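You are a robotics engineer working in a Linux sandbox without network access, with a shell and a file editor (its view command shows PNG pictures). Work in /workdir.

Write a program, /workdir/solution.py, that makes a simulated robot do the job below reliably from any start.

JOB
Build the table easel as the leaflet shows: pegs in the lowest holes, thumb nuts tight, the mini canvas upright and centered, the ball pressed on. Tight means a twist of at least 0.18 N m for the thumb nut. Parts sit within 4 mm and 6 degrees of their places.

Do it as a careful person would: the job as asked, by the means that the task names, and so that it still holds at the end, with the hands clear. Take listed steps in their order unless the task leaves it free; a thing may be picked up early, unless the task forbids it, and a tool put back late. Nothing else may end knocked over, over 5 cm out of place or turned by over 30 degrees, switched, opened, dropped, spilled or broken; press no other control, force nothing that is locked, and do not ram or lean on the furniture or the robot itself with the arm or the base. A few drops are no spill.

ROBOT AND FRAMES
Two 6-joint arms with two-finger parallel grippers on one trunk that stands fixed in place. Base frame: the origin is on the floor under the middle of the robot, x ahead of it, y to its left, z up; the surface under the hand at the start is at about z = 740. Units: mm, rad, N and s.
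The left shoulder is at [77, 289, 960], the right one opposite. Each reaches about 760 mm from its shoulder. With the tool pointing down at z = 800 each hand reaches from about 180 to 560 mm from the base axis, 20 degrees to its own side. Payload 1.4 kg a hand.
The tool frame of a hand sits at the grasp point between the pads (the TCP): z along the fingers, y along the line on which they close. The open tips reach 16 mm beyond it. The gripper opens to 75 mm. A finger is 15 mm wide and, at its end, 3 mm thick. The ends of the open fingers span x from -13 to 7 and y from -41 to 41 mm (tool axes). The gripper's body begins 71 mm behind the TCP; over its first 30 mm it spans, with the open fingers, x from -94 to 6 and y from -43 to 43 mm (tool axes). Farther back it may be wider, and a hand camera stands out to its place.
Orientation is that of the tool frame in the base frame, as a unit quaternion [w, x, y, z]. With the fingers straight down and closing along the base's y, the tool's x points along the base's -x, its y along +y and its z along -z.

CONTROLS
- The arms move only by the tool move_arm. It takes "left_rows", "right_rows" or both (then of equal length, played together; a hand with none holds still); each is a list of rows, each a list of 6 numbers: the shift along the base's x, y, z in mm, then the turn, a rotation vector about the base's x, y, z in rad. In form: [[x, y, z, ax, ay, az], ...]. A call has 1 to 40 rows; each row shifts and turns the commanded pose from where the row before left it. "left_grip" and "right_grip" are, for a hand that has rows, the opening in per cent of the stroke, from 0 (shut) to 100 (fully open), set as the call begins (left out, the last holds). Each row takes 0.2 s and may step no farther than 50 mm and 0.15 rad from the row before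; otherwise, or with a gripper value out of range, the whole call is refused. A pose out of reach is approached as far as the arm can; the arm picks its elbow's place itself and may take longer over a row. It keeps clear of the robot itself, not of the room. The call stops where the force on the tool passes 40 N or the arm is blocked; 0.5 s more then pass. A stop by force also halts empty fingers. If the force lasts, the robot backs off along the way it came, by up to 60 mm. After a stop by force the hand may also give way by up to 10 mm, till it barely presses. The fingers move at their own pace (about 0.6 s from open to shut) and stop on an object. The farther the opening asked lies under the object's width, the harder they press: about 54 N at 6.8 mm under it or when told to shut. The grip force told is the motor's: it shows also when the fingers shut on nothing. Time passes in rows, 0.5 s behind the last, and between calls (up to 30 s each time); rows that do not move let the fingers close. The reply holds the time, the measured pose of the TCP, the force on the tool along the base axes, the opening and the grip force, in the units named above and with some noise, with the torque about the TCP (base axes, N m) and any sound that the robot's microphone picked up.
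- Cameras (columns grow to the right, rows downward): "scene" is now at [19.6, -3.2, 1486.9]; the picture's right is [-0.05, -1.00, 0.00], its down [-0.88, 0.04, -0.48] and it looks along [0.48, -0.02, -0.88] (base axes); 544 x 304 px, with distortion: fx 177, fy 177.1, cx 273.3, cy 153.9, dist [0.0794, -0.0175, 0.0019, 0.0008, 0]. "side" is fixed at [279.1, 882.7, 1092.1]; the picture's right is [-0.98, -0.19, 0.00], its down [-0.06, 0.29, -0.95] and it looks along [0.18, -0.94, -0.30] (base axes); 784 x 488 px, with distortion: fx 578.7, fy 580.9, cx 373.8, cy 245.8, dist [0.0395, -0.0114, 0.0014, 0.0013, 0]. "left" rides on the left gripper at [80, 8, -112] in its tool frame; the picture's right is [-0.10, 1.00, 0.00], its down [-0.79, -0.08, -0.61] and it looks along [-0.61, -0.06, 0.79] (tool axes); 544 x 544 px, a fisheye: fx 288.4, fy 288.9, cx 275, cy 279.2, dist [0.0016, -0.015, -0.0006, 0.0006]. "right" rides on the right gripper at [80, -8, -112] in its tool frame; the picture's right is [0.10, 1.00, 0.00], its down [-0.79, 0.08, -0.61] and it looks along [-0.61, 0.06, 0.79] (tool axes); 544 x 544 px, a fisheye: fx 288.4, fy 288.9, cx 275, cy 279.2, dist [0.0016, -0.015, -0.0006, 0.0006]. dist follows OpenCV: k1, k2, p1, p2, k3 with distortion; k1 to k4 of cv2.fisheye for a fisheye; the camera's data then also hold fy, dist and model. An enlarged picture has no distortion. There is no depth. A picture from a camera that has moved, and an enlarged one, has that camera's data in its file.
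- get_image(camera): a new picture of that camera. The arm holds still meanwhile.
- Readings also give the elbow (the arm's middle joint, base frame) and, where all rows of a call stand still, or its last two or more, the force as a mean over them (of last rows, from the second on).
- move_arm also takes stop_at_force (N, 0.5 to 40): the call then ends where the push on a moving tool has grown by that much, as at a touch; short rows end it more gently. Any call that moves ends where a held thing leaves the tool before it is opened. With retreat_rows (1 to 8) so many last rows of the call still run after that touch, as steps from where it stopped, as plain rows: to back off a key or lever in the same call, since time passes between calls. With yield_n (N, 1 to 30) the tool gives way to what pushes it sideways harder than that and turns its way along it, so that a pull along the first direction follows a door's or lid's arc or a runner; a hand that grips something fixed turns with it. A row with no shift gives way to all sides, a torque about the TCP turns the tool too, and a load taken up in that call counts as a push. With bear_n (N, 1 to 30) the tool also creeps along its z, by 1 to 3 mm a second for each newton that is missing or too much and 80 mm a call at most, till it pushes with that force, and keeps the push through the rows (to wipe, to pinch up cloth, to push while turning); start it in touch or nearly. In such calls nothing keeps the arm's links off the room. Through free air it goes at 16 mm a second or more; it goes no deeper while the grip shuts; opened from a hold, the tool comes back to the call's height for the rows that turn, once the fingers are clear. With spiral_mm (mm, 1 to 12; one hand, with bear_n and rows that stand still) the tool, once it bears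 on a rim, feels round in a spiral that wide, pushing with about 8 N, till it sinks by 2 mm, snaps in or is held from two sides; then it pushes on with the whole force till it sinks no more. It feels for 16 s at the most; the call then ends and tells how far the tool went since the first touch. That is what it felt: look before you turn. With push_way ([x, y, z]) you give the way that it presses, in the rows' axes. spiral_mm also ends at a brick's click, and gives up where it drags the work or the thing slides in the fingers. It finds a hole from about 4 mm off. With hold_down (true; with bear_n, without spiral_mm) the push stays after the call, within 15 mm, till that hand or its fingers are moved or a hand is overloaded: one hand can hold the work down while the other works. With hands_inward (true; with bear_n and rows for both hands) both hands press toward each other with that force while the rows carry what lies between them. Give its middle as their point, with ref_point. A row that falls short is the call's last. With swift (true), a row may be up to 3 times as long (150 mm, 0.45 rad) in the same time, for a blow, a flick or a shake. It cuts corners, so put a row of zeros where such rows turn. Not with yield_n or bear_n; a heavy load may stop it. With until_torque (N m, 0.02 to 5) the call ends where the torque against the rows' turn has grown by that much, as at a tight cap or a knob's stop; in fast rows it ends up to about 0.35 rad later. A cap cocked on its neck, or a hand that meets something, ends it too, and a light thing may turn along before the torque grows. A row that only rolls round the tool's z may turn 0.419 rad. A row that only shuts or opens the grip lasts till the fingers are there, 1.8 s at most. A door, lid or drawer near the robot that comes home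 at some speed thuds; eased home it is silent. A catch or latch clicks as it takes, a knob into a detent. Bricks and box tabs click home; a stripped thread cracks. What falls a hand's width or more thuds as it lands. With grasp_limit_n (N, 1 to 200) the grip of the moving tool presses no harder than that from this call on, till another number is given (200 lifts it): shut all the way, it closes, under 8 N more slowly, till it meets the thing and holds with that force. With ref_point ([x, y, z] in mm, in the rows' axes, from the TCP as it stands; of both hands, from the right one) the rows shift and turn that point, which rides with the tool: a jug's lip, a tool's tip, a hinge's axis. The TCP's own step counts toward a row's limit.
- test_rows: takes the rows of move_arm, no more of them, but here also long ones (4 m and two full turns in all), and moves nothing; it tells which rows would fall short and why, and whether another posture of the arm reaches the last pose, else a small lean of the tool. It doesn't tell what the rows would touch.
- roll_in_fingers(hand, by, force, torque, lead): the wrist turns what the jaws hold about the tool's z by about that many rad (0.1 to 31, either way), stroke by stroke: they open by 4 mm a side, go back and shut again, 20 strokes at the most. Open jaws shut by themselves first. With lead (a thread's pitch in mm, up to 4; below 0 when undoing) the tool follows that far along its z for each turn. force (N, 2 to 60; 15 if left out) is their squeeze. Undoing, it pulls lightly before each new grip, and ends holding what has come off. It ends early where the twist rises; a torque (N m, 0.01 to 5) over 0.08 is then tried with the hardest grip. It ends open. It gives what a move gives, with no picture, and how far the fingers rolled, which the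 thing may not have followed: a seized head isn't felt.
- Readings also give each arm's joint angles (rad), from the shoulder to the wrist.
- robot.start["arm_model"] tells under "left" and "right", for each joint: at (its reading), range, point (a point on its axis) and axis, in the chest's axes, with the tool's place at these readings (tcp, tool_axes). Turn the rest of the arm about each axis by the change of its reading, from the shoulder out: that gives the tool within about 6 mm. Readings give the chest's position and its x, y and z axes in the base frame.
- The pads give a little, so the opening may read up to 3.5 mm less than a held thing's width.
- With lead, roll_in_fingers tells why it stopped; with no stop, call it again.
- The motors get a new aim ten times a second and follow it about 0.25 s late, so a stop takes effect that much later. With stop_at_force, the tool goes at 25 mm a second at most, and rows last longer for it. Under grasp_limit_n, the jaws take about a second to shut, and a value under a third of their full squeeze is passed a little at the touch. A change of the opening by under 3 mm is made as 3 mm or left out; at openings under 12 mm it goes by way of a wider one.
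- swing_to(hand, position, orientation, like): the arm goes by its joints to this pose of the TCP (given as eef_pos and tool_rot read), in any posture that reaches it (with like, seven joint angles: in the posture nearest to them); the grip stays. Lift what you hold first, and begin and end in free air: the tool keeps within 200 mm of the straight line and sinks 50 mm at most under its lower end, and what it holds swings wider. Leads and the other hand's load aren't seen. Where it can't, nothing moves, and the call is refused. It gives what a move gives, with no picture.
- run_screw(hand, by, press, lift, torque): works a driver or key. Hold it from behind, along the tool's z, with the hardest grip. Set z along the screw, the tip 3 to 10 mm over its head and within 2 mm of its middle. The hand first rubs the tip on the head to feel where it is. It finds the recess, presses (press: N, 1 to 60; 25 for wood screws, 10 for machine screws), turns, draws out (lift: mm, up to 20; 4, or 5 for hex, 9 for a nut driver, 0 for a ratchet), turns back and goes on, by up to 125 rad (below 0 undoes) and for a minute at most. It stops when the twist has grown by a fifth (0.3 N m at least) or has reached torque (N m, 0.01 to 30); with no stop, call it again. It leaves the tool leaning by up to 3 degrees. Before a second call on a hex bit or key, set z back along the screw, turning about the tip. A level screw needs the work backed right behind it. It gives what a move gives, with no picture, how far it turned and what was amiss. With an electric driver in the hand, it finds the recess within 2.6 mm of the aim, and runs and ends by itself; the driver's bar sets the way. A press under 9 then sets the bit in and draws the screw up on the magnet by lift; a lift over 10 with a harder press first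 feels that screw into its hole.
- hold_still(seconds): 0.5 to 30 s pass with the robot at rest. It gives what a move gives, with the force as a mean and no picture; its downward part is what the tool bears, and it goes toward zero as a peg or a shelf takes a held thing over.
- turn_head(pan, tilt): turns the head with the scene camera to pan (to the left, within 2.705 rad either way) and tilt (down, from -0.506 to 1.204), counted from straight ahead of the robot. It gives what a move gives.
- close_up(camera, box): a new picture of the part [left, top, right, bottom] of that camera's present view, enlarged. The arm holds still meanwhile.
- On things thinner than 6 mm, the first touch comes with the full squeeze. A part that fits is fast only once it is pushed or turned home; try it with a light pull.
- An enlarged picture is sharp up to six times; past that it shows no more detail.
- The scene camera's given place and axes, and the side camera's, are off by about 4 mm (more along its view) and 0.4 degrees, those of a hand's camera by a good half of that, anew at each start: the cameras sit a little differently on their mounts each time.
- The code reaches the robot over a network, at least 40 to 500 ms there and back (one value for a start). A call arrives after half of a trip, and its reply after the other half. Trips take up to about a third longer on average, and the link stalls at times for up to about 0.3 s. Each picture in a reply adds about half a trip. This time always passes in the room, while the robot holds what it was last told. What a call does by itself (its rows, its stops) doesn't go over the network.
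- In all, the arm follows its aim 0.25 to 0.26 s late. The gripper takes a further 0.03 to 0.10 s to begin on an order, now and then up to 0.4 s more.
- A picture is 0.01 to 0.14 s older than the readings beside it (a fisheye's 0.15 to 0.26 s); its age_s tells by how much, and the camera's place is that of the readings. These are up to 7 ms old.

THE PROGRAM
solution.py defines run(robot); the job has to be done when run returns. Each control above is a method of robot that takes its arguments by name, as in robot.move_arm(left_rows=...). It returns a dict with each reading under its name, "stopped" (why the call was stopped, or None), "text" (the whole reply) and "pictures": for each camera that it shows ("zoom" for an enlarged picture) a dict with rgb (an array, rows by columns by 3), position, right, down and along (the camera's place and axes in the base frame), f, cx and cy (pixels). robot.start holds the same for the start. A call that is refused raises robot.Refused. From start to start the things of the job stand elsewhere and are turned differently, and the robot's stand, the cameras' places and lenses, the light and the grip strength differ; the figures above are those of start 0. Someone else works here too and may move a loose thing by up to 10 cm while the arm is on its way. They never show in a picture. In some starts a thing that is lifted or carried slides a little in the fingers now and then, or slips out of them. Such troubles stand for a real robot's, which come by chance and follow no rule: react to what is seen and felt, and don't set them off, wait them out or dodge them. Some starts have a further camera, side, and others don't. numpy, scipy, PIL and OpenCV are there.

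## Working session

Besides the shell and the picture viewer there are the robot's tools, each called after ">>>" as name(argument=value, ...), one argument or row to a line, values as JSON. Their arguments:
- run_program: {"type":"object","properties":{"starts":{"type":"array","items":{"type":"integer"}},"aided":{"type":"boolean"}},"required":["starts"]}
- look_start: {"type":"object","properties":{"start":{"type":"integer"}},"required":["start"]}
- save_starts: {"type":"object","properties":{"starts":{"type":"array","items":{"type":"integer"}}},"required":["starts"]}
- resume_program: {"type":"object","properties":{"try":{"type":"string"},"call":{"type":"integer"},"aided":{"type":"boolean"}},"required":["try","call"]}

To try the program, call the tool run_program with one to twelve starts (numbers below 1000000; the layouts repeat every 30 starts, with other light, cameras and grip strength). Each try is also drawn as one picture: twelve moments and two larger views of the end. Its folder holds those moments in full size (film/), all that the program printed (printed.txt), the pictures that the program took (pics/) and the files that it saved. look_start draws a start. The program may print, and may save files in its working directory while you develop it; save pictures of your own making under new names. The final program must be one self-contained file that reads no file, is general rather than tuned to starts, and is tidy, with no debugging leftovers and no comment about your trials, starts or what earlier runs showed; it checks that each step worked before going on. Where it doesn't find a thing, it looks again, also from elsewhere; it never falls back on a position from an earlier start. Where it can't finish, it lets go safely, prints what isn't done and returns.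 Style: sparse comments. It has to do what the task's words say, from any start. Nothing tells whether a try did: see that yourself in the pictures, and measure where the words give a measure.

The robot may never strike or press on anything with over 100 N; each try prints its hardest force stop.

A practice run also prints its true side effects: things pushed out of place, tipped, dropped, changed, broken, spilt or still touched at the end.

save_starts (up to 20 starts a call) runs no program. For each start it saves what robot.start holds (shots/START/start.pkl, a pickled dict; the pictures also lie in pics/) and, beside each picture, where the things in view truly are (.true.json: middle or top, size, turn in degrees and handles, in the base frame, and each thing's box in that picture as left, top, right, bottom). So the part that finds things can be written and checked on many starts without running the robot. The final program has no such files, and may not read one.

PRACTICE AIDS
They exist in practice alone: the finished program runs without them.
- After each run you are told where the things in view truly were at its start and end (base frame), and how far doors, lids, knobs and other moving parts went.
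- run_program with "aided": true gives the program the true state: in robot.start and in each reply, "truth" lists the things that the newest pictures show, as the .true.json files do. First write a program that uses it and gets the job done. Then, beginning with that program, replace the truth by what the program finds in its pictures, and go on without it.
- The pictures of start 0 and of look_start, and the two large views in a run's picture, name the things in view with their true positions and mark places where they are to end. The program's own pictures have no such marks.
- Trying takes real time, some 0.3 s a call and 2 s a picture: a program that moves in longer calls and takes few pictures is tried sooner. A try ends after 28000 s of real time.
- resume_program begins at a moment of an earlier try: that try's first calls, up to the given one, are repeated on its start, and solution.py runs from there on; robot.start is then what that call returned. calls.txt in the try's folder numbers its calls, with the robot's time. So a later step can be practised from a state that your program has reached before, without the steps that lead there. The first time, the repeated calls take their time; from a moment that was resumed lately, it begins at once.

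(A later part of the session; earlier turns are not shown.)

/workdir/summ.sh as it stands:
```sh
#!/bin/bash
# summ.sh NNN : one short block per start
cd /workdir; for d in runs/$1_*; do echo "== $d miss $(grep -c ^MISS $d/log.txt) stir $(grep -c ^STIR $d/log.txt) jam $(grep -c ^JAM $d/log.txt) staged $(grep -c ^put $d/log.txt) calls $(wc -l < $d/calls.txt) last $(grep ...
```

>>> run_program(
  starts=[118,150,151,152,153,154,155,156,157,158],
  aided=true,
)

```text
start 118: the program ran to its end; ended at 877 s after 389 calls; force stops 3, the hardest at 99 N; side effects: none; picture: runs/063_start118/film.png
truly, at the start (base frame, mm): easel base middle [566.0, 212.0, 764.0], turned -102.0 degrees; easel upright middle [464.0, 543.0, 748.0], turned 2.0 degrees; ledge peg middle [671.0, -166.0, 747.0], turned 45.0 degrees; easel upright middle [512.0, 504.0, 748.0], turned -4.0 degrees; ledge peg middle [697.0, -34.0, 747.0], turned 85.0 degrees; canvas ledge middle [530.0, 37.0, 750.0], turned 0.0 degrees; cross rail middle [368.0, 70.0, 748.0], turned 91.0 degrees; easel mast middle [394.0, 456.0, 746.0], turned -11.0 degrees; mini canvas middle [696.0, 527.0, 821.0], turned -73.0 degrees; canvas clamp middle [475.0, -86.0, 753.0], turned -96.0 degrees; thumb nut middle [614.0, -69.0, 747.0], turned 144.0 degrees; thumb nut middle [503.0, -158.0, 747.0], turned -39.0 degrees; mast ball middle [384.0, 291.0, 751.0], turned 166.0 degrees; peg holder middle [410.0, -150.0, 755.0], turned -90.0 degrees; wine charm box middle [430.0, -590.0, 753.0], turned -82.0 degrees; varnish jar middle [430.0, -690.0, 760.0], turned -90.0 degrees
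truly, at the end (base frame, mm): easel base middle [415.0, 74.0, 764.0], turned 90.0 degrees; easel upright middle [425.0, 9.0, 848.0], turned 90.0 degrees; ledge peg middle [437.0, 9.0, 803.0], turned 96.0 degrees; easel upright middle [425.0, 139.0, 848.0], turned 90.0 degrees; ledge peg middle [712.0, -38.0, 747.0], turned 107.0 degrees; canvas ledge middle [574.0, -294.0, 750.0], turned 6.0 degrees; cross rail middle [451.0, 328.0, 748.0], turned 85.0 degrees; easel mast middle [394.0, 456.0, 746.0], turned -11.0 degrees; mini canvas middle [696.0, 527.0, 821.0], turned -73.0 degrees; canvas clamp middle [475.0, -86.0, 753.0], turned -96.0 degrees; thumb nut middle [614.0, -69.0, 747.0], turned 144.0 degrees; thumb nut middle [503.0, -158.0, 747.0], turned -39.0 degrees; mast ball middle [384.0, 291.0, 751.0], turned 166.0 degrees; varnish jar middle [430.0, -690.0, 760.0], turned -90.0 degrees; wine charm box middle [430.0, -590.0, 753.0], turned -82.0 degrees; brush box middle [540.0, -630.0, 751.0], turned -92.0 degrees
While standing back: the right arm was stopped: stopped in row 40 (right hand): the arm was blocked; the commanded pose is now the measured one

start 150: the program ran to its end; ended at 1793 s after 866 calls; force stops 0; side effects: none; picture: runs/063_start150/film.png
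truly, at the start (base frame, mm): easel base middle [558.0, 5.0, 764.0], turned 171.0 degrees; easel upright middle [430.0, 271.0, 748.0], turned 2.0 degrees; ledge peg middle [523.0, -274.0, 747.0], turned -21.0 degrees; easel upright middle [465.0, 286.0, 748.0], turned 0.0 degrees; ledge peg middle [379.0, -59.0, 747.0], turned 47.0 degrees; canvas ledge middle [422.0, -468.0, 750.0], turned 13.0 degrees; cross rail middle [606.0, -392.0, 748.0], turned -120.0 degrees; easel mast middle [350.0, 282.0, 746.0], turned 9.0 degrees; mini canvas middle [553.0, 322.0, 821.0], turned -78.0 degrees; canvas clamp middle [584.0, -149.0, 753.0], turned -62.0 degrees; thumb nut middle [455.0, -226.0, 747.0], turned 110.0 degrees; thumb nut middle [311.0, -239.0, 747.0], turned -123.0 degrees; mast ball middle [330.0, 52.0, 751.0], turned 50.0 degrees; peg holder middle [360.0, -350.0, 755.0], turned -90.0 degrees; wine charm box middle [380.0, -790.0, 753.0], turned -82.0 degrees
truly, at the end (base frame, mm): easel base middle [367.0, 25.0, 764.0], turned 88.0 degrees; easel upright middle [380.0, 90.0, 848.0], turned 87.0 degrees; ledge peg middle [392.0, 90.0, 803.0], turned 93.0 degrees; easel upright middle [376.0, -40.0, 848.0], turned 88.0 degrees; ledge peg middle [388.0, -40.0, 803.0], turned -82.0 degrees; canvas ledge middle [397.0, 25.0, 821.0], turned 88.0 degrees; cross rail middle [365.0, 25.0, 916.0], turned -92.0 degrees; easel mast middle [370.0, 25.0, 887.0], turned 88.0 degrees; mini canvas middle [393.0, 24.0, 898.0], turned 88.0 degrees; canvas clamp middle [366.0, 25.0, 976.0], turned 88.0 degrees; thumb nut middle [365.0, 91.0, 931.0], turned 153.0 degrees; thumb nut middle [362.0, -40.0, 931.0], turned -74.0 degrees; mast ball middle [346.0, 26.0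, 1015.0], turned -2.0 degrees; peg holder middle [360.0, -350.0, 755.0], turned -90.0 degrees; canvas holder middle [550.0, 321.0, 755.0], turned -78.0 degrees; wine charm box middle [380.0, -790.0, 753.0], turned -82.0 degrees

start 151: the program ran to its end; ended at 1811 s after 851 calls; force stops 0; side effects: none; picture: runs/063_start151/film.png
truly, at the start (base frame, mm): easel base middle [551.0, 133.0, 764.0], turned 5.0 degrees; easel upright middle [566.0, 399.0, 748.0], turned -11.0 degrees; ledge peg middle [392.0, -389.0, 747.0], turned -2.0 degrees; easel upright middle [451.0, 337.0, 748.0], turned 12.0 degrees; ledge peg middle [378.0, 53.0, 747.0], turned -51.0 degrees; canvas ledge middle [574.0, -83.0, 750.0], turned 20.0 degrees; cross rail middle [549.0, -243.0, 748.0], turned 17.0 degrees; easel mast middle [378.0, 291.0, 746.0], turned 0.0 degrees; mini canvas middle [738.0, 366.0, 821.0], turned -99.0 degrees; canvas clamp middle [723.0, 56.0, 753.0], turned -112.0 degrees; thumb nut middle [494.0, -326.0, 747.0], turned -168.0 degrees; thumb nut middle [420.0, -159.0, 747.0], turned 130.0 degrees; mast ball middle [729.0, -206.0, 751.0], turned -16.0 degrees; peg holder middle [410.0, -300.0, 755.0], turned -90.0 degrees
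truly, at the end (base frame, mm): easel base middle [418.0, -104.0, 764.0], turned 88.0 degrees; easel upright middle [431.0, -40.0, 848.0], turned 87.0 degrees; ledge peg middle [438.0, -170.0, 803.0], turned 96.0 degrees; easel upright middle [426.0, -169.0, 848.0], turned 87.0 degrees; ledge peg middle [443.0, -41.0, 803.0], turned 80.0 degrees; canvas ledge middle [448.0, -105.0, 821.0], turned 88.0 degrees; cross rail middle [416.0, -104.0, 916.0], turned 88.0 degrees; easel mast middle [421.0, -104.0, 887.0], turned 88.0 degrees; mini canvas middle [443.0, -105.0, 898.0], turned 88.0 degrees; canvas clamp middle [417.0, -104.0, 976.0], turned 88.0 degrees; thumb nut middle [411.0, -169.0, 931.0], turned 12.0 degrees; thumb nut middle [416.0, -39.0, 931.0], turned -171.0 degrees; mast ball middle [396.0, -103.0, 1014.0], turned 44.0 degrees; peg holder middle [410.0, -300.0, 755.0], turned -90.0 degrees; wine charm box middle [430.0, -740.0, 753.0], turned -82.0 degrees

start 152: the program ran to its end; ended at 1772 s after 751 calls; force stops 0; side effects: none; picture: runs/063_start152/film.png
truly, at the start (base frame, mm): easel base middle [517.0, 110.0, 764.0], turned -87.0 degrees; easel upright middle [418.0, 458.0, 748.0], turned -3.0 degrees; ledge peg middle [388.0, -104.0, 747.0], turned 152.0 degrees; easel upright middle [565.0, 392.0, 748.0], turned -6.0 degrees; ledge peg middle [440.0, -213.0, 747.0], turned 76.0 degrees; canvas ledge middle [533.0, -52.0, 750.0], turned 3.0 degrees; cross rail middle [580.0, -152.0, 748.0], turned -13.0 degrees; easel mast middle [347.0, 341.0, 746.0], turned -3.0 degrees; mini canvas middle [721.0, 381.0, 821.0], turned -85.0 degrees; canvas clamp middle [296.0, -123.0, 753.0], turned -178.0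 degrees; thumb nut middle [362.0, -43.0, 747.0], turned -45.0 degrees; thumb nut middle [468.0, -362.0, 747.0], turned -4.0 degrees; mast ball middle [523.0, -291.0, 751.0], turned -48.0 degrees; peg holder middle [360.0, -250.0, 755.0], turned -90.0 degrees
truly, at the end (base frame, mm): easel base middle [382.0, 86.0, 764.0], turned -178.0 degrees; easel upright middle [446.0, 98.0, 848.0], turned 3.0 degrees; ledge peg middle [316.0, 106.0, 803.0], turned 180.0 degrees; easel upright middle [317.0, 94.0, 848.0], turned 1.0 degrees; ledge peg middle [446.0, 111.0, 803.0], turned 173.0 degrees; canvas ledge middle [381.0, 115.0, 821.0], turned -178.0 degrees; cross rail middle [382.0, 82.0, 915.0], turned 2.0 degrees; easel mast middle [381.0, 87.0, 887.0], turned 2.0 degrees; mini canvas middle [381.0, 110.0, 898.0], turned -178.0 degrees; canvas clamp middle [381.0, 82.0, 976.0], turned -178.0 degrees; thumb nut middle [447.0, 82.0, 930.0], turned -65.0 degrees; thumb nut middle [317.0, 77.0, 930.0], turned 127.0 degrees; mast ball middle [381.0, 61.0, 1014.0], turned -21.0 degrees; peg holder middle [360.0, -250.0, 755.0], turned -90.0 degrees; wine charm box middle [380.0, -690.0, 753.0], turned -82.0 degrees; varnish jar middle [380.0, -790.0, 760.0], turned -90.0 degrees

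start 153: the program ran to its end; ended at 1823 s after 747 calls; force stops 0; side effects: none; picture: runs/063_start153/film.png
truly, at the start (base frame, mm): easel base middle [486.0, 133.0, 764.0], turned -156.0 degrees; easel upright middle [363.0, 415.0, 748.0], turned 0.0 degrees; ledge peg middle [492.0, -24.0, 747.0], turned -146.0 degrees; easel upright middle [436.0, 426.0, 748.0], turned 24.0 degrees; ledge peg middle [395.0, -169.0, 747.0], turned 33.0 degrees; canvas ledge middle [410.0, -91.0, 750.0], turned 179.0 degrees; cross rail middle [527.0, -323.0, 748.0], turned 169.0 degrees; easel mast middle [302.0, 467.0, 746.0], turned 3.0 degrees; mini canvas middle [600.0, 466.0, 821.0], turned -121.0 degrees; canvas clamp middle [589.0, -83.0, 753.0], turned 146.0 degrees; thumb nut middle [445.0, -241.0, 747.0], turned -155.0 degrees; thumb nut middle [311.0, -10.0, 747.0], turned 108.0 degrees; mast ball middle [389.0, -232.0, 751.0], turned 161.0 degrees; peg holder middle [310.0, -200.0, 755.0], turned -90.0 degrees
truly, at the end (base frame, mm): easel base middle [336.0, 54.0, 764.0], turned 179.0 degrees; easel upright middle [272.0, 66.0, 848.0], turned -3.0 degrees; ledge peg middle [272.0, 78.0, 803.0], turned 175.0 degrees; easel upright middle [401.0, 63.0, 848.0], turned -1.0 degrees; ledge peg middle [402.0, 76.0, 803.0], turned 171.0 degrees; canvas ledge middle [337.0, 83.0, 821.0], turned 179.0 degrees; cross rail middle [337.0, 52.0, 916.0], turned 179.0 degrees; easel mast middle [336.0, 56.0, 887.0], turned -1.0 degrees; mini canvas middle [337.0, 80.0, 898.0], turned 179.0 degrees; canvas clamp middle [336.0, 52.0, 976.0], turned 179.0 degrees; thumb nut middle [401.0, 49.0, 931.0], turned -109.0 degrees; thumb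 nut middle [271.0, 51.0, 931.0], turned 41.0 degrees; mast ball middle [336.0, 32.0, 1014.0], turned 148.0 degrees; wine charm box middle [330.0, -640.0, 753.0], turned -82.0 degrees; varnish jar middle [330.0, -740.0, 760.0], turned -90.0 degrees; brush box middle [440.0, -680.0, 751.0], turned -92.0 degrees

start 154: the program ran to its end; ended at 1935 s after 1032 calls; force stops 0; side effects: none; picture: runs/063_start154/film.png
truly, at the start (base frame, mm): easel base middle [564.0, 191.0, 764.0], turned -1.0 degrees; easel upright middle [504.0, 469.0, 748.0], turned -1.0 degrees; ledge peg middle [318.0, 257.0, 747.0], turned 81.0 degrees; easel upright middle [440.0, 514.0, 748.0], turned 10.0 degrees; ledge peg middle [305.0, -113.0, 747.0], turned -107.0 degrees; canvas ledge middle [332.0, 25.0, 750.0], turned -91.0 degrees; cross rail middle [476.0, 38.0, 748.0], turned -20.0 degrees; easel mast middle [368.0, 565.0, 746.0], turned 1.0 degrees; mini canvas middle [652.0, 498.0, 821.0], turned -114.0 degrees; canvas clamp middle [604.0, -154.0, 753.0], turned 76.0 degrees; thumb nut middle [432.0, -110.0, 747.0], turned 76.0 degrees; thumb nut middle [584.0, -245.0, 747.0], turned 10.0 degrees; mast ball middle [540.0, -67.0, 751.0], turned -75.0 degrees; wine charm box middle [380.0, -590.0, 753.0], turned -82.0 degrees; peg holder middle [360.0, -150.0, 755.0], turned -90.0 degrees; varnish jar middle [380.0, -690.0, 760.0], turned -90.0 degrees
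truly, at the end (base frame, mm): easel base middle [409.0, 33.0, 764.0], turned 165.0 degrees; easel upright middle [475.0, 26.0, 848.0], turned -16.0 degrees; ledge peg middle [479.0, 39.0, 803.0], turned 159.0 degrees; easel upright middle [349.0, 61.0, 848.0], turned -16.0 degrees; ledge peg middle [353.0, 72.0, 803.0], turned 154.0 degrees; canvas ledge middle [418.0, 62.0, 821.0], turned 165.0 degrees; cross rail middle [410.0, 31.0, 916.0], turned 165.0 degrees; easel mast middle [410.0, 36.0, 887.0], turned -15.0 degrees; mini canvas middle [416.0, 58.0, 898.0], turned 165.0 degrees; canvas clamp middle [410.0, 31.0, 976.0], turned 164.0 degrees; thumb nut middle [471.0, 12.0, 931.0], turned 58.0 degrees; thumb nut middle [346.0, 46.0, 931.0], turned -11.0 degrees; mast ball middle [404.0, 12.0, 1014.0], turned -66.0 degrees; wine charm box middle [380.0, -590.0, 753.0], turned -82.0 degrees; varnish jar middle [380.0, -690.0, 760.0], turned -90.0 degrees; brush box middle [490.0, -630.0, 751.0], turned -92.0 degrees

start 155: the program ran to its end; ended at 1932 s after 826 calls; force stops 0; side effects: none; picture: runs/063_start155/film.png
truly, at the start (base frame, mm): easel base middle [536.0, 176.0, 764.0], turned 61.0 degrees; easel upright middle [392.0, 446.0, 748.0], turned -10.0 degrees; ledge peg middle [371.0, 83.0, 747.0], turned 152.0 degrees; easel upright middle [457.0, 476.0, 748.0], turned 1.0 degrees; ledge peg middle [315.0, 114.0, 747.0], turned 146.0 degrees; canvas ledge middle [472.0, -24.0, 750.0], turned 2.0 degrees; cross rail middle [481.0, -147.0, 748.0], turned 5.0 degrees; easel mast middle [337.0, 494.0, 746.0], turned 2.0 degrees; mini canvas middle [611.0, 493.0, 821.0], turned -63.0 degrees; canvas clamp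 middle [297.0, -127.0, 753.0], turned -4.0 degrees; thumb nut middle [618.0, -210.0, 747.0], turned 117.0 degrees; thumb nut middle [480.0, -233.0, 747.0], turned -147.0 degrees; mast ball middle [620.0, -64.0, 751.0], turned -145.0 degrees; wine charm box middle [380.0, -640.0, 753.0], turned -82.0 degrees; peg holder middle [360.0, -200.0, 755.0], turned -90.0 degrees; varnish jar middle [380.0, -740.0, 760.0], turned -90.0 degrees
truly, at the end (base frame, mm): easel base middle [373.0, 32.0, 764.0], turned 90.0 degrees; easel upright middle [385.0, 97.0, 848.0], turned 88.0 degrees; ledge peg middle [397.0, 97.0, 803.0], turned 93.0 degrees; easel upright middle [384.0, -34.0, 848.0], turned 89.0 degrees; ledge peg middle [397.0, -34.0, 803.0], turned 84.0 degrees; canvas ledge middle [403.0, 32.0, 821.0], turned 90.0 degrees; cross rail middle [371.0, 32.0, 916.0], turned 90.0 degrees; easel mast middle [376.0, 32.0, 887.0], turned 90.0 degrees; mini canvas middle [399.0, 32.0, 898.0], turned 90.0 degrees; canvas clamp middle [372.0, 32.0, 976.0], turned 90.0 degrees; thumb nut middle [370.0, 97.0, 931.0], turned 179.0 degrees; thumb nut middle [369.0, -34.0, 931.0], turned -90.0 degrees; mast ball middle [352.0, 32.0, 1014.0], turned -76.0 degrees; wine charm box middle [380.0, -640.0, 753.0], turned -82.0 degrees; varnish jar middle [380.0, -740.0, 760.0], turned -90.0 degrees; peg holder middle [360.0, -200.0, 755.0], turned -90.0 degrees

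start 156: the program ran to its end; ended at 1978 s after 922 calls; force stops 0; side effects: none; picture: runs/063_start156/film.png
truly, at the start (base frame, mm): easel base middle [547.0, 183.0, 764.0], turned 2.0 degrees; easel upright middle [468.0, 400.0, 748.0], turned 5.0 degrees; ledge peg middle [367.0, 25.0, 747.0], turned 24.0 degrees; easel upright middle [515.0, 436.0, 748.0], turned 0.0 degrees; ledge peg middle [493.0, -357.0, 747.0], turned -157.0 degrees; canvas ledge middle [523.0, 4.0, 750.0], turned -1.0 degrees; cross rail middle [538.0, -119.0, 748.0], turned -6.0 degrees; easel mast middle [397.0, 387.0, 746.0], turned -3.0 degrees; mini canvas middle [614.0, 456.0, 821.0], turned -71.0 degrees; canvas clamp middle [665.0, -204.0, 753.0], turned -130.0 degrees; thumb nut middle [589.0, -60.0, 747.0], turned 115.0 degrees; thumb nut middle [684.0, -13.0, 747.0], turned -173.0 degrees; mast ball middle [359.0, -62.0, 751.0], turned 40.0 degrees; wine charm box middle [430.0, -640.0, 753.0], turned -82.0 degrees; peg holder middle [410.0, -200.0, 755.0], turned -90.0 degrees; varnish jar middle [430.0, -740.0, 760.0], turned -90.0 degrees
truly, at the end (base frame, mm): easel base middle [498.0, 92.0, 764.0], turned 42.0 degrees; easel upright middle [456.0, 41.0, 848.0], turned 41.0 degrees; ledge peg middle [561.0, 118.0, 803.0], turned 68.0 degrees; easel upright middle [554.0, 127.0, 848.0], turned 41.0 degrees; ledge peg middle [464.0, 32.0, 803.0], turned 49.0 degrees; canvas ledge middle [517.0, 69.0, 821.0], turned 42.0 degrees; cross rail middle [496.0, 93.0, 916.0], turned 42.0 degrees; easel mast middle [499.0, 90.0, 887.0], turned 42.0 degrees; mini canvas middle [515.0, 73.0, 898.0], turned 42.0 degrees; canvas clamp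 middle [497.0, 93.0, 976.0], turned 42.0 degrees; thumb nut middle [447.0, 52.0, 930.0], turned 132.0 degrees; thumb nut middle [544.0, 138.0, 930.0], turned -160.0 degrees; mast ball middle [483.0, 109.0, 1014.0], turned -26.0 degrees; wine charm box middle [430.0, -640.0, 753.0], turned -82.0 degrees; varnish jar middle [430.0, -740.0, 760.0], turned -90.0 degrees

start 157: the program ran to its end; ended at 1717 s after 753 calls; force stops 0; side effects: none; picture: runs/063_start157/film.png
truly, at the start (base frame, mm): easel base middle [488.0, 184.0, 764.0], turned -138.0 degrees; easel upright middle [347.0, 457.0, 748.0], turned 3.0 degrees; ledge peg middle [422.0, -200.0, 747.0], turned 87.0 degrees; easel upright middle [410.0, 448.0, 748.0], turned -5.0 degrees; ledge peg middle [445.0, -118.0, 747.0], turned -41.0 degrees; canvas ledge middle [289.0, 128.0, 750.0], turned 85.0 degrees; cross rail middle [357.0, -28.0, 748.0], turned -7.0 degrees; easel mast middle [292.0, 498.0, 746.0], turned 4.0 degrees; mini canvas middle [510.0, 468.0, 821.0], turned -108.0 degrees; canvas clamp middle [522.0, -37.0, 753.0], turned -139.0 degrees; thumb nut middle [267.0, -126.0, 747.0], turned 54.0 degrees; thumb nut middle [618.0, -75.0, 747.0], turned -154.0 degrees; mast ball middle [612.0, -5.0, 751.0], turned -87.0 degrees; peg holder middle [310.0, -200.0, 755.0], turned -90.0 degrees; wine charm box middle [330.0, -640.0, 753.0], turned -82.0 degrees; canvas holder middle [510.0, 468.0, 755.0], turned -108.0 degrees
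truly, at the end (base frame, mm): easel base middle [339.0, 121.0, 764.0], turned 178.0 degrees; easel upright middle [404.0, 129.0, 848.0], turned -4.0 degrees; ledge peg middle [405.0, 142.0, 803.0], turned 172.0 degrees; easel upright middle [274.0, 134.0, 848.0], turned -4.0 degrees; ledge peg middle [275.0, 147.0, 803.0], turned -177.0 degrees; canvas ledge middle [340.0, 151.0, 821.0], turned 178.0 degrees; cross rail middle [339.0, 119.0, 916.0], turned -2.0 degrees; easel mast middle [340.0, 123.0, 887.0], turned -2.0 degrees; mini canvas middle [340.0, 147.0, 898.0], turned 177.0 degrees; canvas clamp middle [340.0, 119.0, 976.0], turned 177.0 degrees; thumb nut middle [403.0, 114.0, 931.0], turned 146.0 degrees; thumb nut middle [274.0, 119.0, 931.0], turned 151.0 degrees; mast ball middle [339.0, 99.0, 1014.0], turned -106.0 degrees; wine charm box middle [330.0, -640.0, 753.0], turned -82.0 degrees; canvas holder middle [510.0, 468.0, 755.0], turned -108.0 degrees; varnish jar middle [330.0, -740.0, 760.0], turned -90.0 degrees

start 158: the program ran to its end; ended at 3492 s after 1063 calls; force stops 0; side effects: kit easel peg0 on the floor; picture: runs/063_start158/film.png
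truly, at the start (base frame, mm): easel base middle [336.0, 140.0, 764.0], turned -171.0 degrees; easel upright middle [284.0, 445.0, 748.0], turned -1.0 degrees; ledge peg middle [188.0, 57.0, 747.0], turned 15.0 degrees; easel upright middle [360.0, 410.0, 748.0], turned -24.0 degrees; ledge peg middle [397.0, -271.0, 747.0], turned -88.0 degrees; canvas ledge middle [347.0, -32.0, 750.0], turned 173.0 degrees; cross rail middle [285.0, -159.0, 748.0], turned -6.0 degrees; easel mast middle [236.0, 414.0, 746.0], turned -4.0 degrees; mini canvas middle [582.0, 366.0, 821.0], turned -84.0 degrees; canvas clamp middle [517.0, -300.0, 753.0], turned 179.0 degrees; thumb nut middle [581.0, -156.0, 747.0], turned 120.0 degrees; thumb nut middle [315.0, -395.0, 747.0], turned 10.0 degrees; mast ball middle [516.0, 10.0, 751.0], turned 67.0 degrees; peg holder middle [260.0, -250.0, 755.0], turned -90.0 degrees; canvas holder middle [583.0, 366.0, 755.0], turned -84.0 degrees; leaflet middle [735.0, -76.0, 873.0], turned -94.0 degrees
truly, at the end (base frame, mm): easel base middle [354.0, 2.0, 764.0], turned 165.0 degrees; easel upright middle [420.0, -6.0, 848.0], turned -15.0 degrees; easel upright middle [294.0, 29.0, 848.0], turned -15.0 degrees; ledge peg middle [422.0, 6.0, 803.0], turned 167.0 degrees; canvas ledge middle [463.0, 518.0, 750.0], turned -88.0 degrees; cross rail middle [285.0, -159.0, 748.0], turned -6.0 degrees; easel mast middle [236.0, 414.0, 746.0], turned -4.0 degrees; mini canvas middle [582.0, 366.0, 821.0], turned -84.0 degrees; canvas clamp middle [517.0, -300.0, 753.0], turned 179.0 degrees; thumb nut middle [581.0, -156.0, 747.0], turned 120.0 degrees; thumb nut middle [315.0, -395.0, 747.0], turned 10.0 degrees; mast ball middle [516.0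, 10.0, 751.0], turned 67.0 degrees; wine charm box middle [280.0, -690.0, 753.0], turned -82.0 degrees; peg holder middle [260.0, -250.0, 755.0], turned -90.0 degrees; brush box middle [390.0, -730.0, 751.0], turned -92.0 degrees; varnish jar middle [280.0, -790.0, 760.0], turned -90.0 degrees
```

```bash
cd /workdir; ./summ.sh 063 14
```

```text
== runs/063_start118 miss 1 stir 0 jam 0 staged 7 calls 389 last 2 peg 579 60
167:TROUBLE the upright lies the other way round 
243:TROUBLE the upright doesn't go in 
350:TROUBLE the fingers missed the peg 
373:TROUBLE the fingers don't get down to the peg 
393:TROUBLE the fingers don't get down to the peg 
396:TROUBLE the right arm was stopped: stopped in row 27 (right hand): the arm was blocked; the commanded pose
399:TROUBLE the right arm was stopped: stopped in row 40 (right hand): the arm was blocked; the commanded pose
402:TROUBLE the right arm was stopped: out of reach 
405:TROUBLE the right arm was stopped: stopped in row 40 (right hand): the arm was blocked; the commanded pose
408:TROUBLE the right arm was stopped: out of reach 
411:TROUBLE the right arm was stopped: out of reach 
414:TROUBLE the right arm was stopped: stopped in row 40 (right hand): the arm was blocked; the commanded pose
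417:TROUBLE the right arm was stopped: out of reach 
420:TROUBLE the right arm was stopped: stopped in row 40 (right hand): the arm was blocked; the commanded pose
VERDICT upright[0,2,0] upright[0,2,0] peg[0,0,0] peg[-130,0,0] ledge[-368,-114,-93] rail[254,-7,-171] nut[-167,-58,-196] nut[-208,-167,-215] mast[382,50,-135] canvas[453,-235,-121] clamp[-160,-18,-231] ball[217,59,-259]
== runs/063_start150 miss 0 stir 2 jam 6 staged 4 calls 866 last 15 ball 1574 155
138:TROUBLE the peg isn't where it was 
390:RESEAT rail left 0.1308996938995747 False
588:   # 628 move_arm stopped in row 5 (left hand): the held thing left the tool; the commanded pose is now th
589:TROUBLE the mast has slipped from the fingers 
812:DONE 1574 155
VERDICT upright[0,0,0] upright[0,1,0] peg[1,-2,0] peg[1,-1,0] ledge[1,0,-1] rail[0,2,1] nut[0,0,1] nut[1,1,1] mast[0,2,0] canvas[0,3,-1] clamp[0,3,-1] ball[0,3,-1]
== runs/063_start151 miss 0 stir 3 jam 3 staged 6 calls 851 last 15 ball 1563 150
289:TROUBLE the ledge isn't where it was 
801:DONE 1563 150
VERDICT upright[0,1,0] upright[-1,1,0] peg[0,-1,0] peg[-1,-1,0] ledge[0,0,-1] rail[0,2,1] nut[0,2,1] nut[0,1,1] mast[0,2,0] canvas[0,4,-1] clamp[0,3,-1] ball[0,4,-2]
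== runs/063_start152 miss 0 stir 3 jam 6 staged 2 calls 751 last 15 ball 1485 121
752:DONE 1485 121
VERDICT upright[1,2,0] upright[0,1,0] peg[0,-1,0] peg[0,-1,0] ledge[0,1,-1] rail[0,4,0] nut[0,3,0] nut[0,4,1] mast[1,4,0] canvas[0,5,-1] clamp[1,6,-1] ball[2,7,-1]
== runs/063_start153 miss 0 stir 2 jam 1 staged 3 calls 747 last 15 ball 1475 126
512:TROUBLE the mast lies the other way round 
724:DONE 1475 126
VERDICT upright[0,1,0] upright[-1,1,0] peg[-1,-1,0] peg[-1,-1,0] ledge[0,1,-1] rail[-1,2,1] nut[0,1,1] nut[0,1,1] mast[0,3,0] canvas[-1,3,-1] clamp[0,4,-1] ball[0,4,-2]
== runs/063_start154 miss 12 stir 5 jam 4 staged 5 calls 1032 last 15 ball 1794 172
611:TROUBLE the mast doesn't go in 
818:RESEAT canvas right 1.5418623059678298 False
982:DONE 1794 172
VERDICT upright[-1,1,0] upright[0,0,0] peg[-1,-2,0] peg[-1,-1,0] ledge[-1,0,-1] rail[-1,1,1] nut[0,1,1] nut[-1,1,1] mast[0,2,0] canvas[0,3,-1] clamp[-1,4,-1] ball[-1,4,-2]
== runs/063_start155 miss 0 stir 1 jam 6 staged 4 calls 826 last 15 ball 1642 151
623:RESEAT canvas right 1.597366193133309 False
783:DONE 1642 151
VERDICT upright[-1,1,0] upright[0,0,0] peg[-1,-2,-1] peg[0,-2,-1] ledge[0,0,-1] rail[0,2,1] nut[-1,1,1] nut[0,0,1] mast[0,2,0] canvas[0,3,-1] clamp[0,3,-1] ball[0,3,-2]
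== runs/063_start156 miss 3 stir 5 jam 9 staged 7 calls 922 last 15 ball 1729 158
289:TROUBLE the peg isn't where it was 
859:DONE 1729 158
VERDICT upright[0,2,0] upright[0,0,0] peg[0,0,0] peg[-1,-1,0] ledge[-1,0,-1] rail[-1,2,1] nut[0,1,0] nut[0,0,0] mast[-1,2,0] canvas[0,3,-1] clamp[0,4,-1] ball[0,5,-2]
== runs/063_start157 miss 0 stir 1 jam 2 staged 4 calls 753 last 15 ball 1445 125
727:DONE 1445 125
VERDICT upright[0,1,0] upright[0,1,0] peg[0,-2,0] peg[0,-2,0] ledge[0,0,-1] rail[0,2,1] nut[1,2,1] nut[0,1,1] mast[-1,3,0] canvas[0,3,-1] clamp[-1,4,-1] ball[-1,4,-2]
== runs/063_start158 miss 0 stir 0 jam 0 staged 3 calls 1063 last 2 peg 478 60
147:   # 81 move_arm heard: thud, thud, thud
148:TROUBLE the fingers missed the peg 
166:TROUBLE the peg isn't where it was 
386:TROUBLE the peg can't be found 
494:TROUBLE the peg can't be found 
602:TROUBLE the peg can't be found 
710:TROUBLE the peg can't be found 
818:TROUBLE the peg can't be found 
926:TROUBLE the peg can't be found 
1034:TROUBLE the peg can't be found 
1142:TROUBLE the peg can't be found 
1250:TROUBLE the peg can't be found 
1358:TROUBLE the peg can't be found 
1466:TROUBLE the peg can't be found 
VERDICT upright[-1,2,0] upright[0,1,0] peg[0,0,0] peg[-130,0,0] ledge[28,-477,-157] rail[25,199,-135] nut[-195,121,-165] nut[-325,121,-165] mast[221,-333,-202] canvas[-126,-363,-144] clamp[-236,287,-178] ball[-154,-21,-273]
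```

```bash
cd /workdir; sed -n 300,425p runs/063_start118/log.txt | cut -c1-230
```

```text
 sight [-0.13 -0.    0.02 -0.24  0.09  0.11] at 10 [-1.6 -3.3  3.2]
   rivals [ 0.12  3.    6.    9.   12.  ] [1.23 1.1  0.84 0.79 0.79]
   watch upright 0.78 [('upright', 0.9), ('base', 0.75), ('upright', 0.9)] [array([-1.05,  0.07,  0.04,  0.05, -0.24, -0.2 ]), array([ 0.08, -0.01,  0.11,  0.02,  0.08, -0.06])]
     shown 14
 seated [ 0.04 -0.03  0.13 -0.32  0.04 -0.03]
SAVED 2 call 266
CLOCK 1 upright 498 52 [0,2,0] [0,2,0]
DIRECT peg left 1000.0 [[0.0, -1.0, 0.0, -0.0], [0.71, 0.0, 0.71, -10.51], [-0.71, -0.0, 0.71, -7.51]]
STAGED False ('right', np.float64(7.41), array([ 552.75, -211.87,  747.04]))
look peg 0.86 [1.3  0.55 1.28] [-0.05  0.    0.83 -0.   -0.16  0.  ] [-0.71 -0.11 -0.83  0.03 -0.03 -0.01]
look peg 0.85 [1.29] [ 0.76 -0.   -0.03 -0.   -0.01  0.  ] [ 0.16  0.   -0.24  0.01  0.   -0.  ]
at grip [-1.26 -0.6   0.09 -0.2   0.19  0.13] None [-7.14 -1.31  1.16]
shut 36.7 38 [-0.33 -0.28  0.63]
hold peg 0.97 [ 2.22  0.72  0.88 -0.1  -0.06 -1.44] 36.7
hold peg 0.98 [ 0.52  0.32  0.85 -0.07 -0.26 -0.71] 36.7
put None [ 0.55 -0.11  1.48] [-0.2   0.16 -1.29  0.12  0.03  0.11]
DIRECT peg right 1.93 [[-0.0, 1.0, 0.0, -0.0], [-0.13, -0.0, 0.99, -11.6], [0.99, -0.0, 0.13, 1.47]]
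look peg 0.88 [1.33 0.53 1.31] [ 2.81 -0.   -0.99  0.    0.33 -0.  ] [ 0.06 -0.12 -0.14  0.   -0.01 -0.  ]
look peg 0.93 [1.41] [-0.32  0.    0.71 -0.   -0.18  0.  ] [-0.24  0.1  -0.09 -0.01 -0.02  0.  ]
at grip [-0.23  0.04 -0.1   0.18 -0.1  -0.03] None [0.32 0.16 0.59]
shut 12.5 14 [-2.37 -0.48  0.75]
hold peg 0.89 [ 0.3   0.65 -0.45  0.34  0.05 -0.14] 12.5
line up [0.52]
hold peg 0.92 [ 0.3  -0.07  0.05 -0.15  0.08 -0.22] 12.4
eye 777 36 2.6 265 [ 0.04 -0.68 -0.73] [ 0.27  0.79 -0.54]
   watch peg 0.89 [('peg', 0.89), ('base', 0.94), ('upright', 0.88), ('upright', 0.0)] [array([ 0.12,  1.38, -0.67, -0.05,  0.35, -0.02]), array([ 0.57, -0.79, -0.51,  0.33,  0.75,  0.04])]
     shown 15
 sight [  1.1  -43.05   2.88   0.76  -0.3   -1.3 ] at 24.8 [-0.87 -0.67  0.8 ]
SAVED 2h297 call 297
   watch peg 0.81 [('peg', 0.85), ('base', 0.9), ('upright', 0.88), ('upright', 0.82)] [array([-0.07, -0.12, -0.54,  0.14, -0.05,  0.01]), array([-0.42,  0.56, -0.02,  0.12,  0.04,  0.  ])]
     shown 16
 sight [ -0.37 -30.14  -0.43   0.05   0.07   0.52] at 24.8 [ 4.1  0.2 -2. ]
   watch peg 0.85 [('peg', 0.89), ('base', 0.87), ('upright', 0.89), ('upright', 0.85)] [array([-0.07, -0.06, -0.17,  0.09, -0.03,  0.06]), array([ 0.05,  0.09, -0.18,  0.05, -0.05,  0.01])]
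     shown 17
 sight [  0.25 -22.49   0.6   -0.41  -0.89  -0.21] at 24.8 [ 3.7  1.7 -0.5]
   watch peg 0.7 [('peg', 0.73), ('base', 0.87), ('upright', 0.95), ('upright', 0.93)] [array([-0.12, -0.51,  1.3 , -0.33,  0.2 ,  0.21]), array([-0.1 ,  0.05,  0.98, -0.08,  0.12, -0.16])]
     shown 18
 sight [ 0.05 -0.05 -0.08  0.15 -0.12  0.31] at 10 [3.9 1.1 0.8]
   rivals [ 0.6  3.   6.   9.  12. ] [1.05 1.   0.5  0.37 0.3 ]
   watch peg 0.68 [('peg', 0.67), ('base', 0.87), ('upright', 0.9), ('upright', 0.95)] [array([-0.01, -0.23,  0.98, -0.02,  0.14, -0.12]), array([ 0.29, -0.29,  0.45, -0.04,  0.07,  0.17])]
     shown 19
 seated [ 0.28 -0.61  0.33  0.39 -0.01 -0.15]
SAVED 3 call 319
CLOCK 2 peg 579 60 [0,2,0] [0,2,0] [0,0,0]
DIRECT peg left 1000.0 [[0.0, -1.0, 0.0, -0.0], [0.71, 0.0, 0.71, -10.51], [-0.71, -0.0, 0.71, -7.51]]
STAGED False ('right', np.float64(9.5), array([ 472.89, -203.45,  747.04]))
look peg 0.98 [1.49 0.55 1.47] [-0.33 -0.   -0.14  0.    0.29 -0.  ] [-0.6  -0.   -0.44  0.02 -0.14 -0.03]
look peg 0.98 [1.49] [ 0.26  0.    0.06 -0.   -0.39  0.  ] [-0.02 -0.09 -0.03  0.01 -0.01 -0.  ]
at grip [ 1.03 -0.4   0.33 -0.07 -0.13 -0.46] None [-8.18 -3.88  2.25]
shut 4.1 14 [2.56 1.44 0.79]
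TROUBLE the fingers missed the peg 
SAVED t327 call 327
stand 0.9457984272381379
confirm base 0.98 0.99
confirm mast 0.97 0.91
confirm ledge 0.97 1.0
confirm rail 0.98 0.97
confirm block 0.98 0.99
confirm clamp 0.98 0.99
confirm peg 0.36 0.58
confirm nut 0.94 0.88
confirm nut 0.91 0.86
confirm ball 0.9 1.0
   try peg 0 0.98 [727.65 -32.38] 105 1.29
   try peg 1 0.44 [714.14 -35.29] 30 0.85
   merit peg 1.8367448885750843
found peg [709.17 -37.86 747.04]
DIRECT peg left 1000.0 [[0.0, -1.0, 0.0, -0.0], [0.71, 0.0, 0.71, -10.51], [-0.71, -0.0, 0.71, -7.51]]
STAGED False ('right', np.float64(13.38), array([ 520.27, -225.05,  747.04]))
look peg 0.97 [1.47 0.23 1.45] [-0.   -0.   -1.55  0.    0.85 -0.  ] [ 0.77  0.01  0.52  0.01  0.02 -0.  ]
look peg 0.94 [1.43] [ 2.52 -0.   -1.48 -0.   -0.4   0.  ] [ 0.39 -0.87 -0.34  0.03 -0.03 -0.01]
   # 340 move_arm stopped in row 5 (right hand): the force on the tool passed its limit at 95 N (the readings are from after the stop); the commanded pose is now the measured one
at grip [-14.52 -11.52 -43.14  -1.83   4.31   0.05] stopped in row 5 (right hand): the force on the tool passed its limit at 95 N (the readings are from after the stop); the commanded pose is now the measured one [-14.1  -0.2  26.
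TROUBLE the fingers don't get down to the peg 
SAVED t340 call 340
   # 342 move_arm stopped in row 4 (right hand): the arm was blocked; the commanded pose is now the measured one
stand 0.945442149626623
confirm base 0.98 0.99
confirm mast 0.97 0.91
confirm ledge 0.98 1.0
confirm rail 0.98 0.97
confirm block 0.97 0.99
confirm clamp 0.98 0.99
confirm peg 0.86 1.0
confirm nut 0.96 0.89
confirm nut 0.9 0.87
confirm ball 0.9 1.0
DIRECT peg left 1000.0 [[0.0, -1.0, 0.0, -0.0], [0.71, 0.0, 0.71, -10.51], [-0.71, -0.0, 0.71, -7.51]]
STAGED False ('right', np.float64(18.45), array([ 414.28, -259.7 ,  747.04]))
look peg 0.97 [1.47 0.65 1.45] [-0.4  -0.   -0.39  0.    0.56 -0.  ] [-0.19  0.01 -0.18  0.   -0.05 -0.  ]
look peg 0.93 [1.41] [ 1.25 -0.   -1.28 -0.   -0.28  0.  ] [ 0.15 -0.43 -0.43  0.01 -0.04 -0.  ]
   # 352 move_arm stopped in row 6 (right hand): the force on the tool passed its limit at 99 N (the readings are from after the stop); the commanded pose is now the measured one
at grip [-12.89  -9.83 -51.66  -0.82   4.2    5.56] stopped in row 6 (right hand): the force on the tool passed its limit at 99 N (the readings are from after the stop); the commanded pose is now the measured one [-29.3  -10.82  2
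TROUBLE the fingers don't get down to the peg 
SAVED t352 call 352
   # 355 move_arm stopped in row 27 (right hand): the arm was blocked; the commanded pose is now the measured one
TROUBLE the right arm was stopped: stopped in row 27 (right hand): the arm was blocked; the commanded pose is now the measured one 
SAVED t355 call 355
   # 358 move_arm stopped in row 40 (right hand): the arm was blocked; the commanded pose is now the measured one
TROUBLE the right arm was stopped: stopped in row 40 (right hand): the arm was blocked; the commanded pose is now the measured one 
SAVED t358 call 358
   # 361 move_arm right hand out of reach, approached as far as the arm can: row 1 (row 1: joint 3, 4 at its end (1 is at the shoulder); short by 19.0 mm and 0.07 rad)
TROUBLE the right arm was stopped: out of reach 
SAVED t361 call 361
   # 364 move_arm stopped in row 40 (right hand): the arm was blocked; the commanded pose is now the measured one
TROUBLE the right arm was stopped: stopped in row 40 (right hand): the arm was blocked; the commanded pose is now the measured one 
SAVED t364 call 364
   # 368 move_arm right hand out of reach, approached as far as the arm can: row 1 (row 1: joint 3, 4 at its end (1 is at the shoulder); short by 20.0 mm and 0.07 rad)
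TROUBLE the right arm was stopped: out of reach 
SAVED t368 call 368
   # 372 move_arm right hand out of reach, approached as far as the arm can: row 1 (row 1: joint 3, 4 at its end (1 is at the shoulder); short by 20.0 mm and 0.07 rad)
TROUBLE the right arm was stopped: out of reach 
SAVED t372 call 372
   # 376 move_arm stopped in row 40 (right hand): the arm was blocked; the commanded pose is now the measured one
TROUBLE the right arm was stopped: stopped in row 40 (right hand): the arm was blocked; the commanded pose is now the measured one 
SAVED t376 call 376
   # 380 move_arm right hand out of reach, approached as far as the arm can: row 1 (row 1: joint 3, 4 at its end (1 is at the shoulder); short by 20.0 mm and 0.07 rad)
TROUBLE the right arm was stopped: out of reach 
SAVED t380 call 380
   # 384 move_arm stopped in row 40 (right hand): the arm was blocked; the commanded pose is now the measured one
TROUBLE the right arm was stopped: stopped in row 40 (right hand): the arm was blocked; the commanded pose is now the measured one 
SAVED t384 call 384
FAILED Traceback (most recent call last):
  File "solution.py", line 3039, in job
    b.persist(step, attempts); save('p' if n == -2 else f'{n + 1}', b)
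    ~~~~~~~~~^^^^^^^^^^^^^^^^
```

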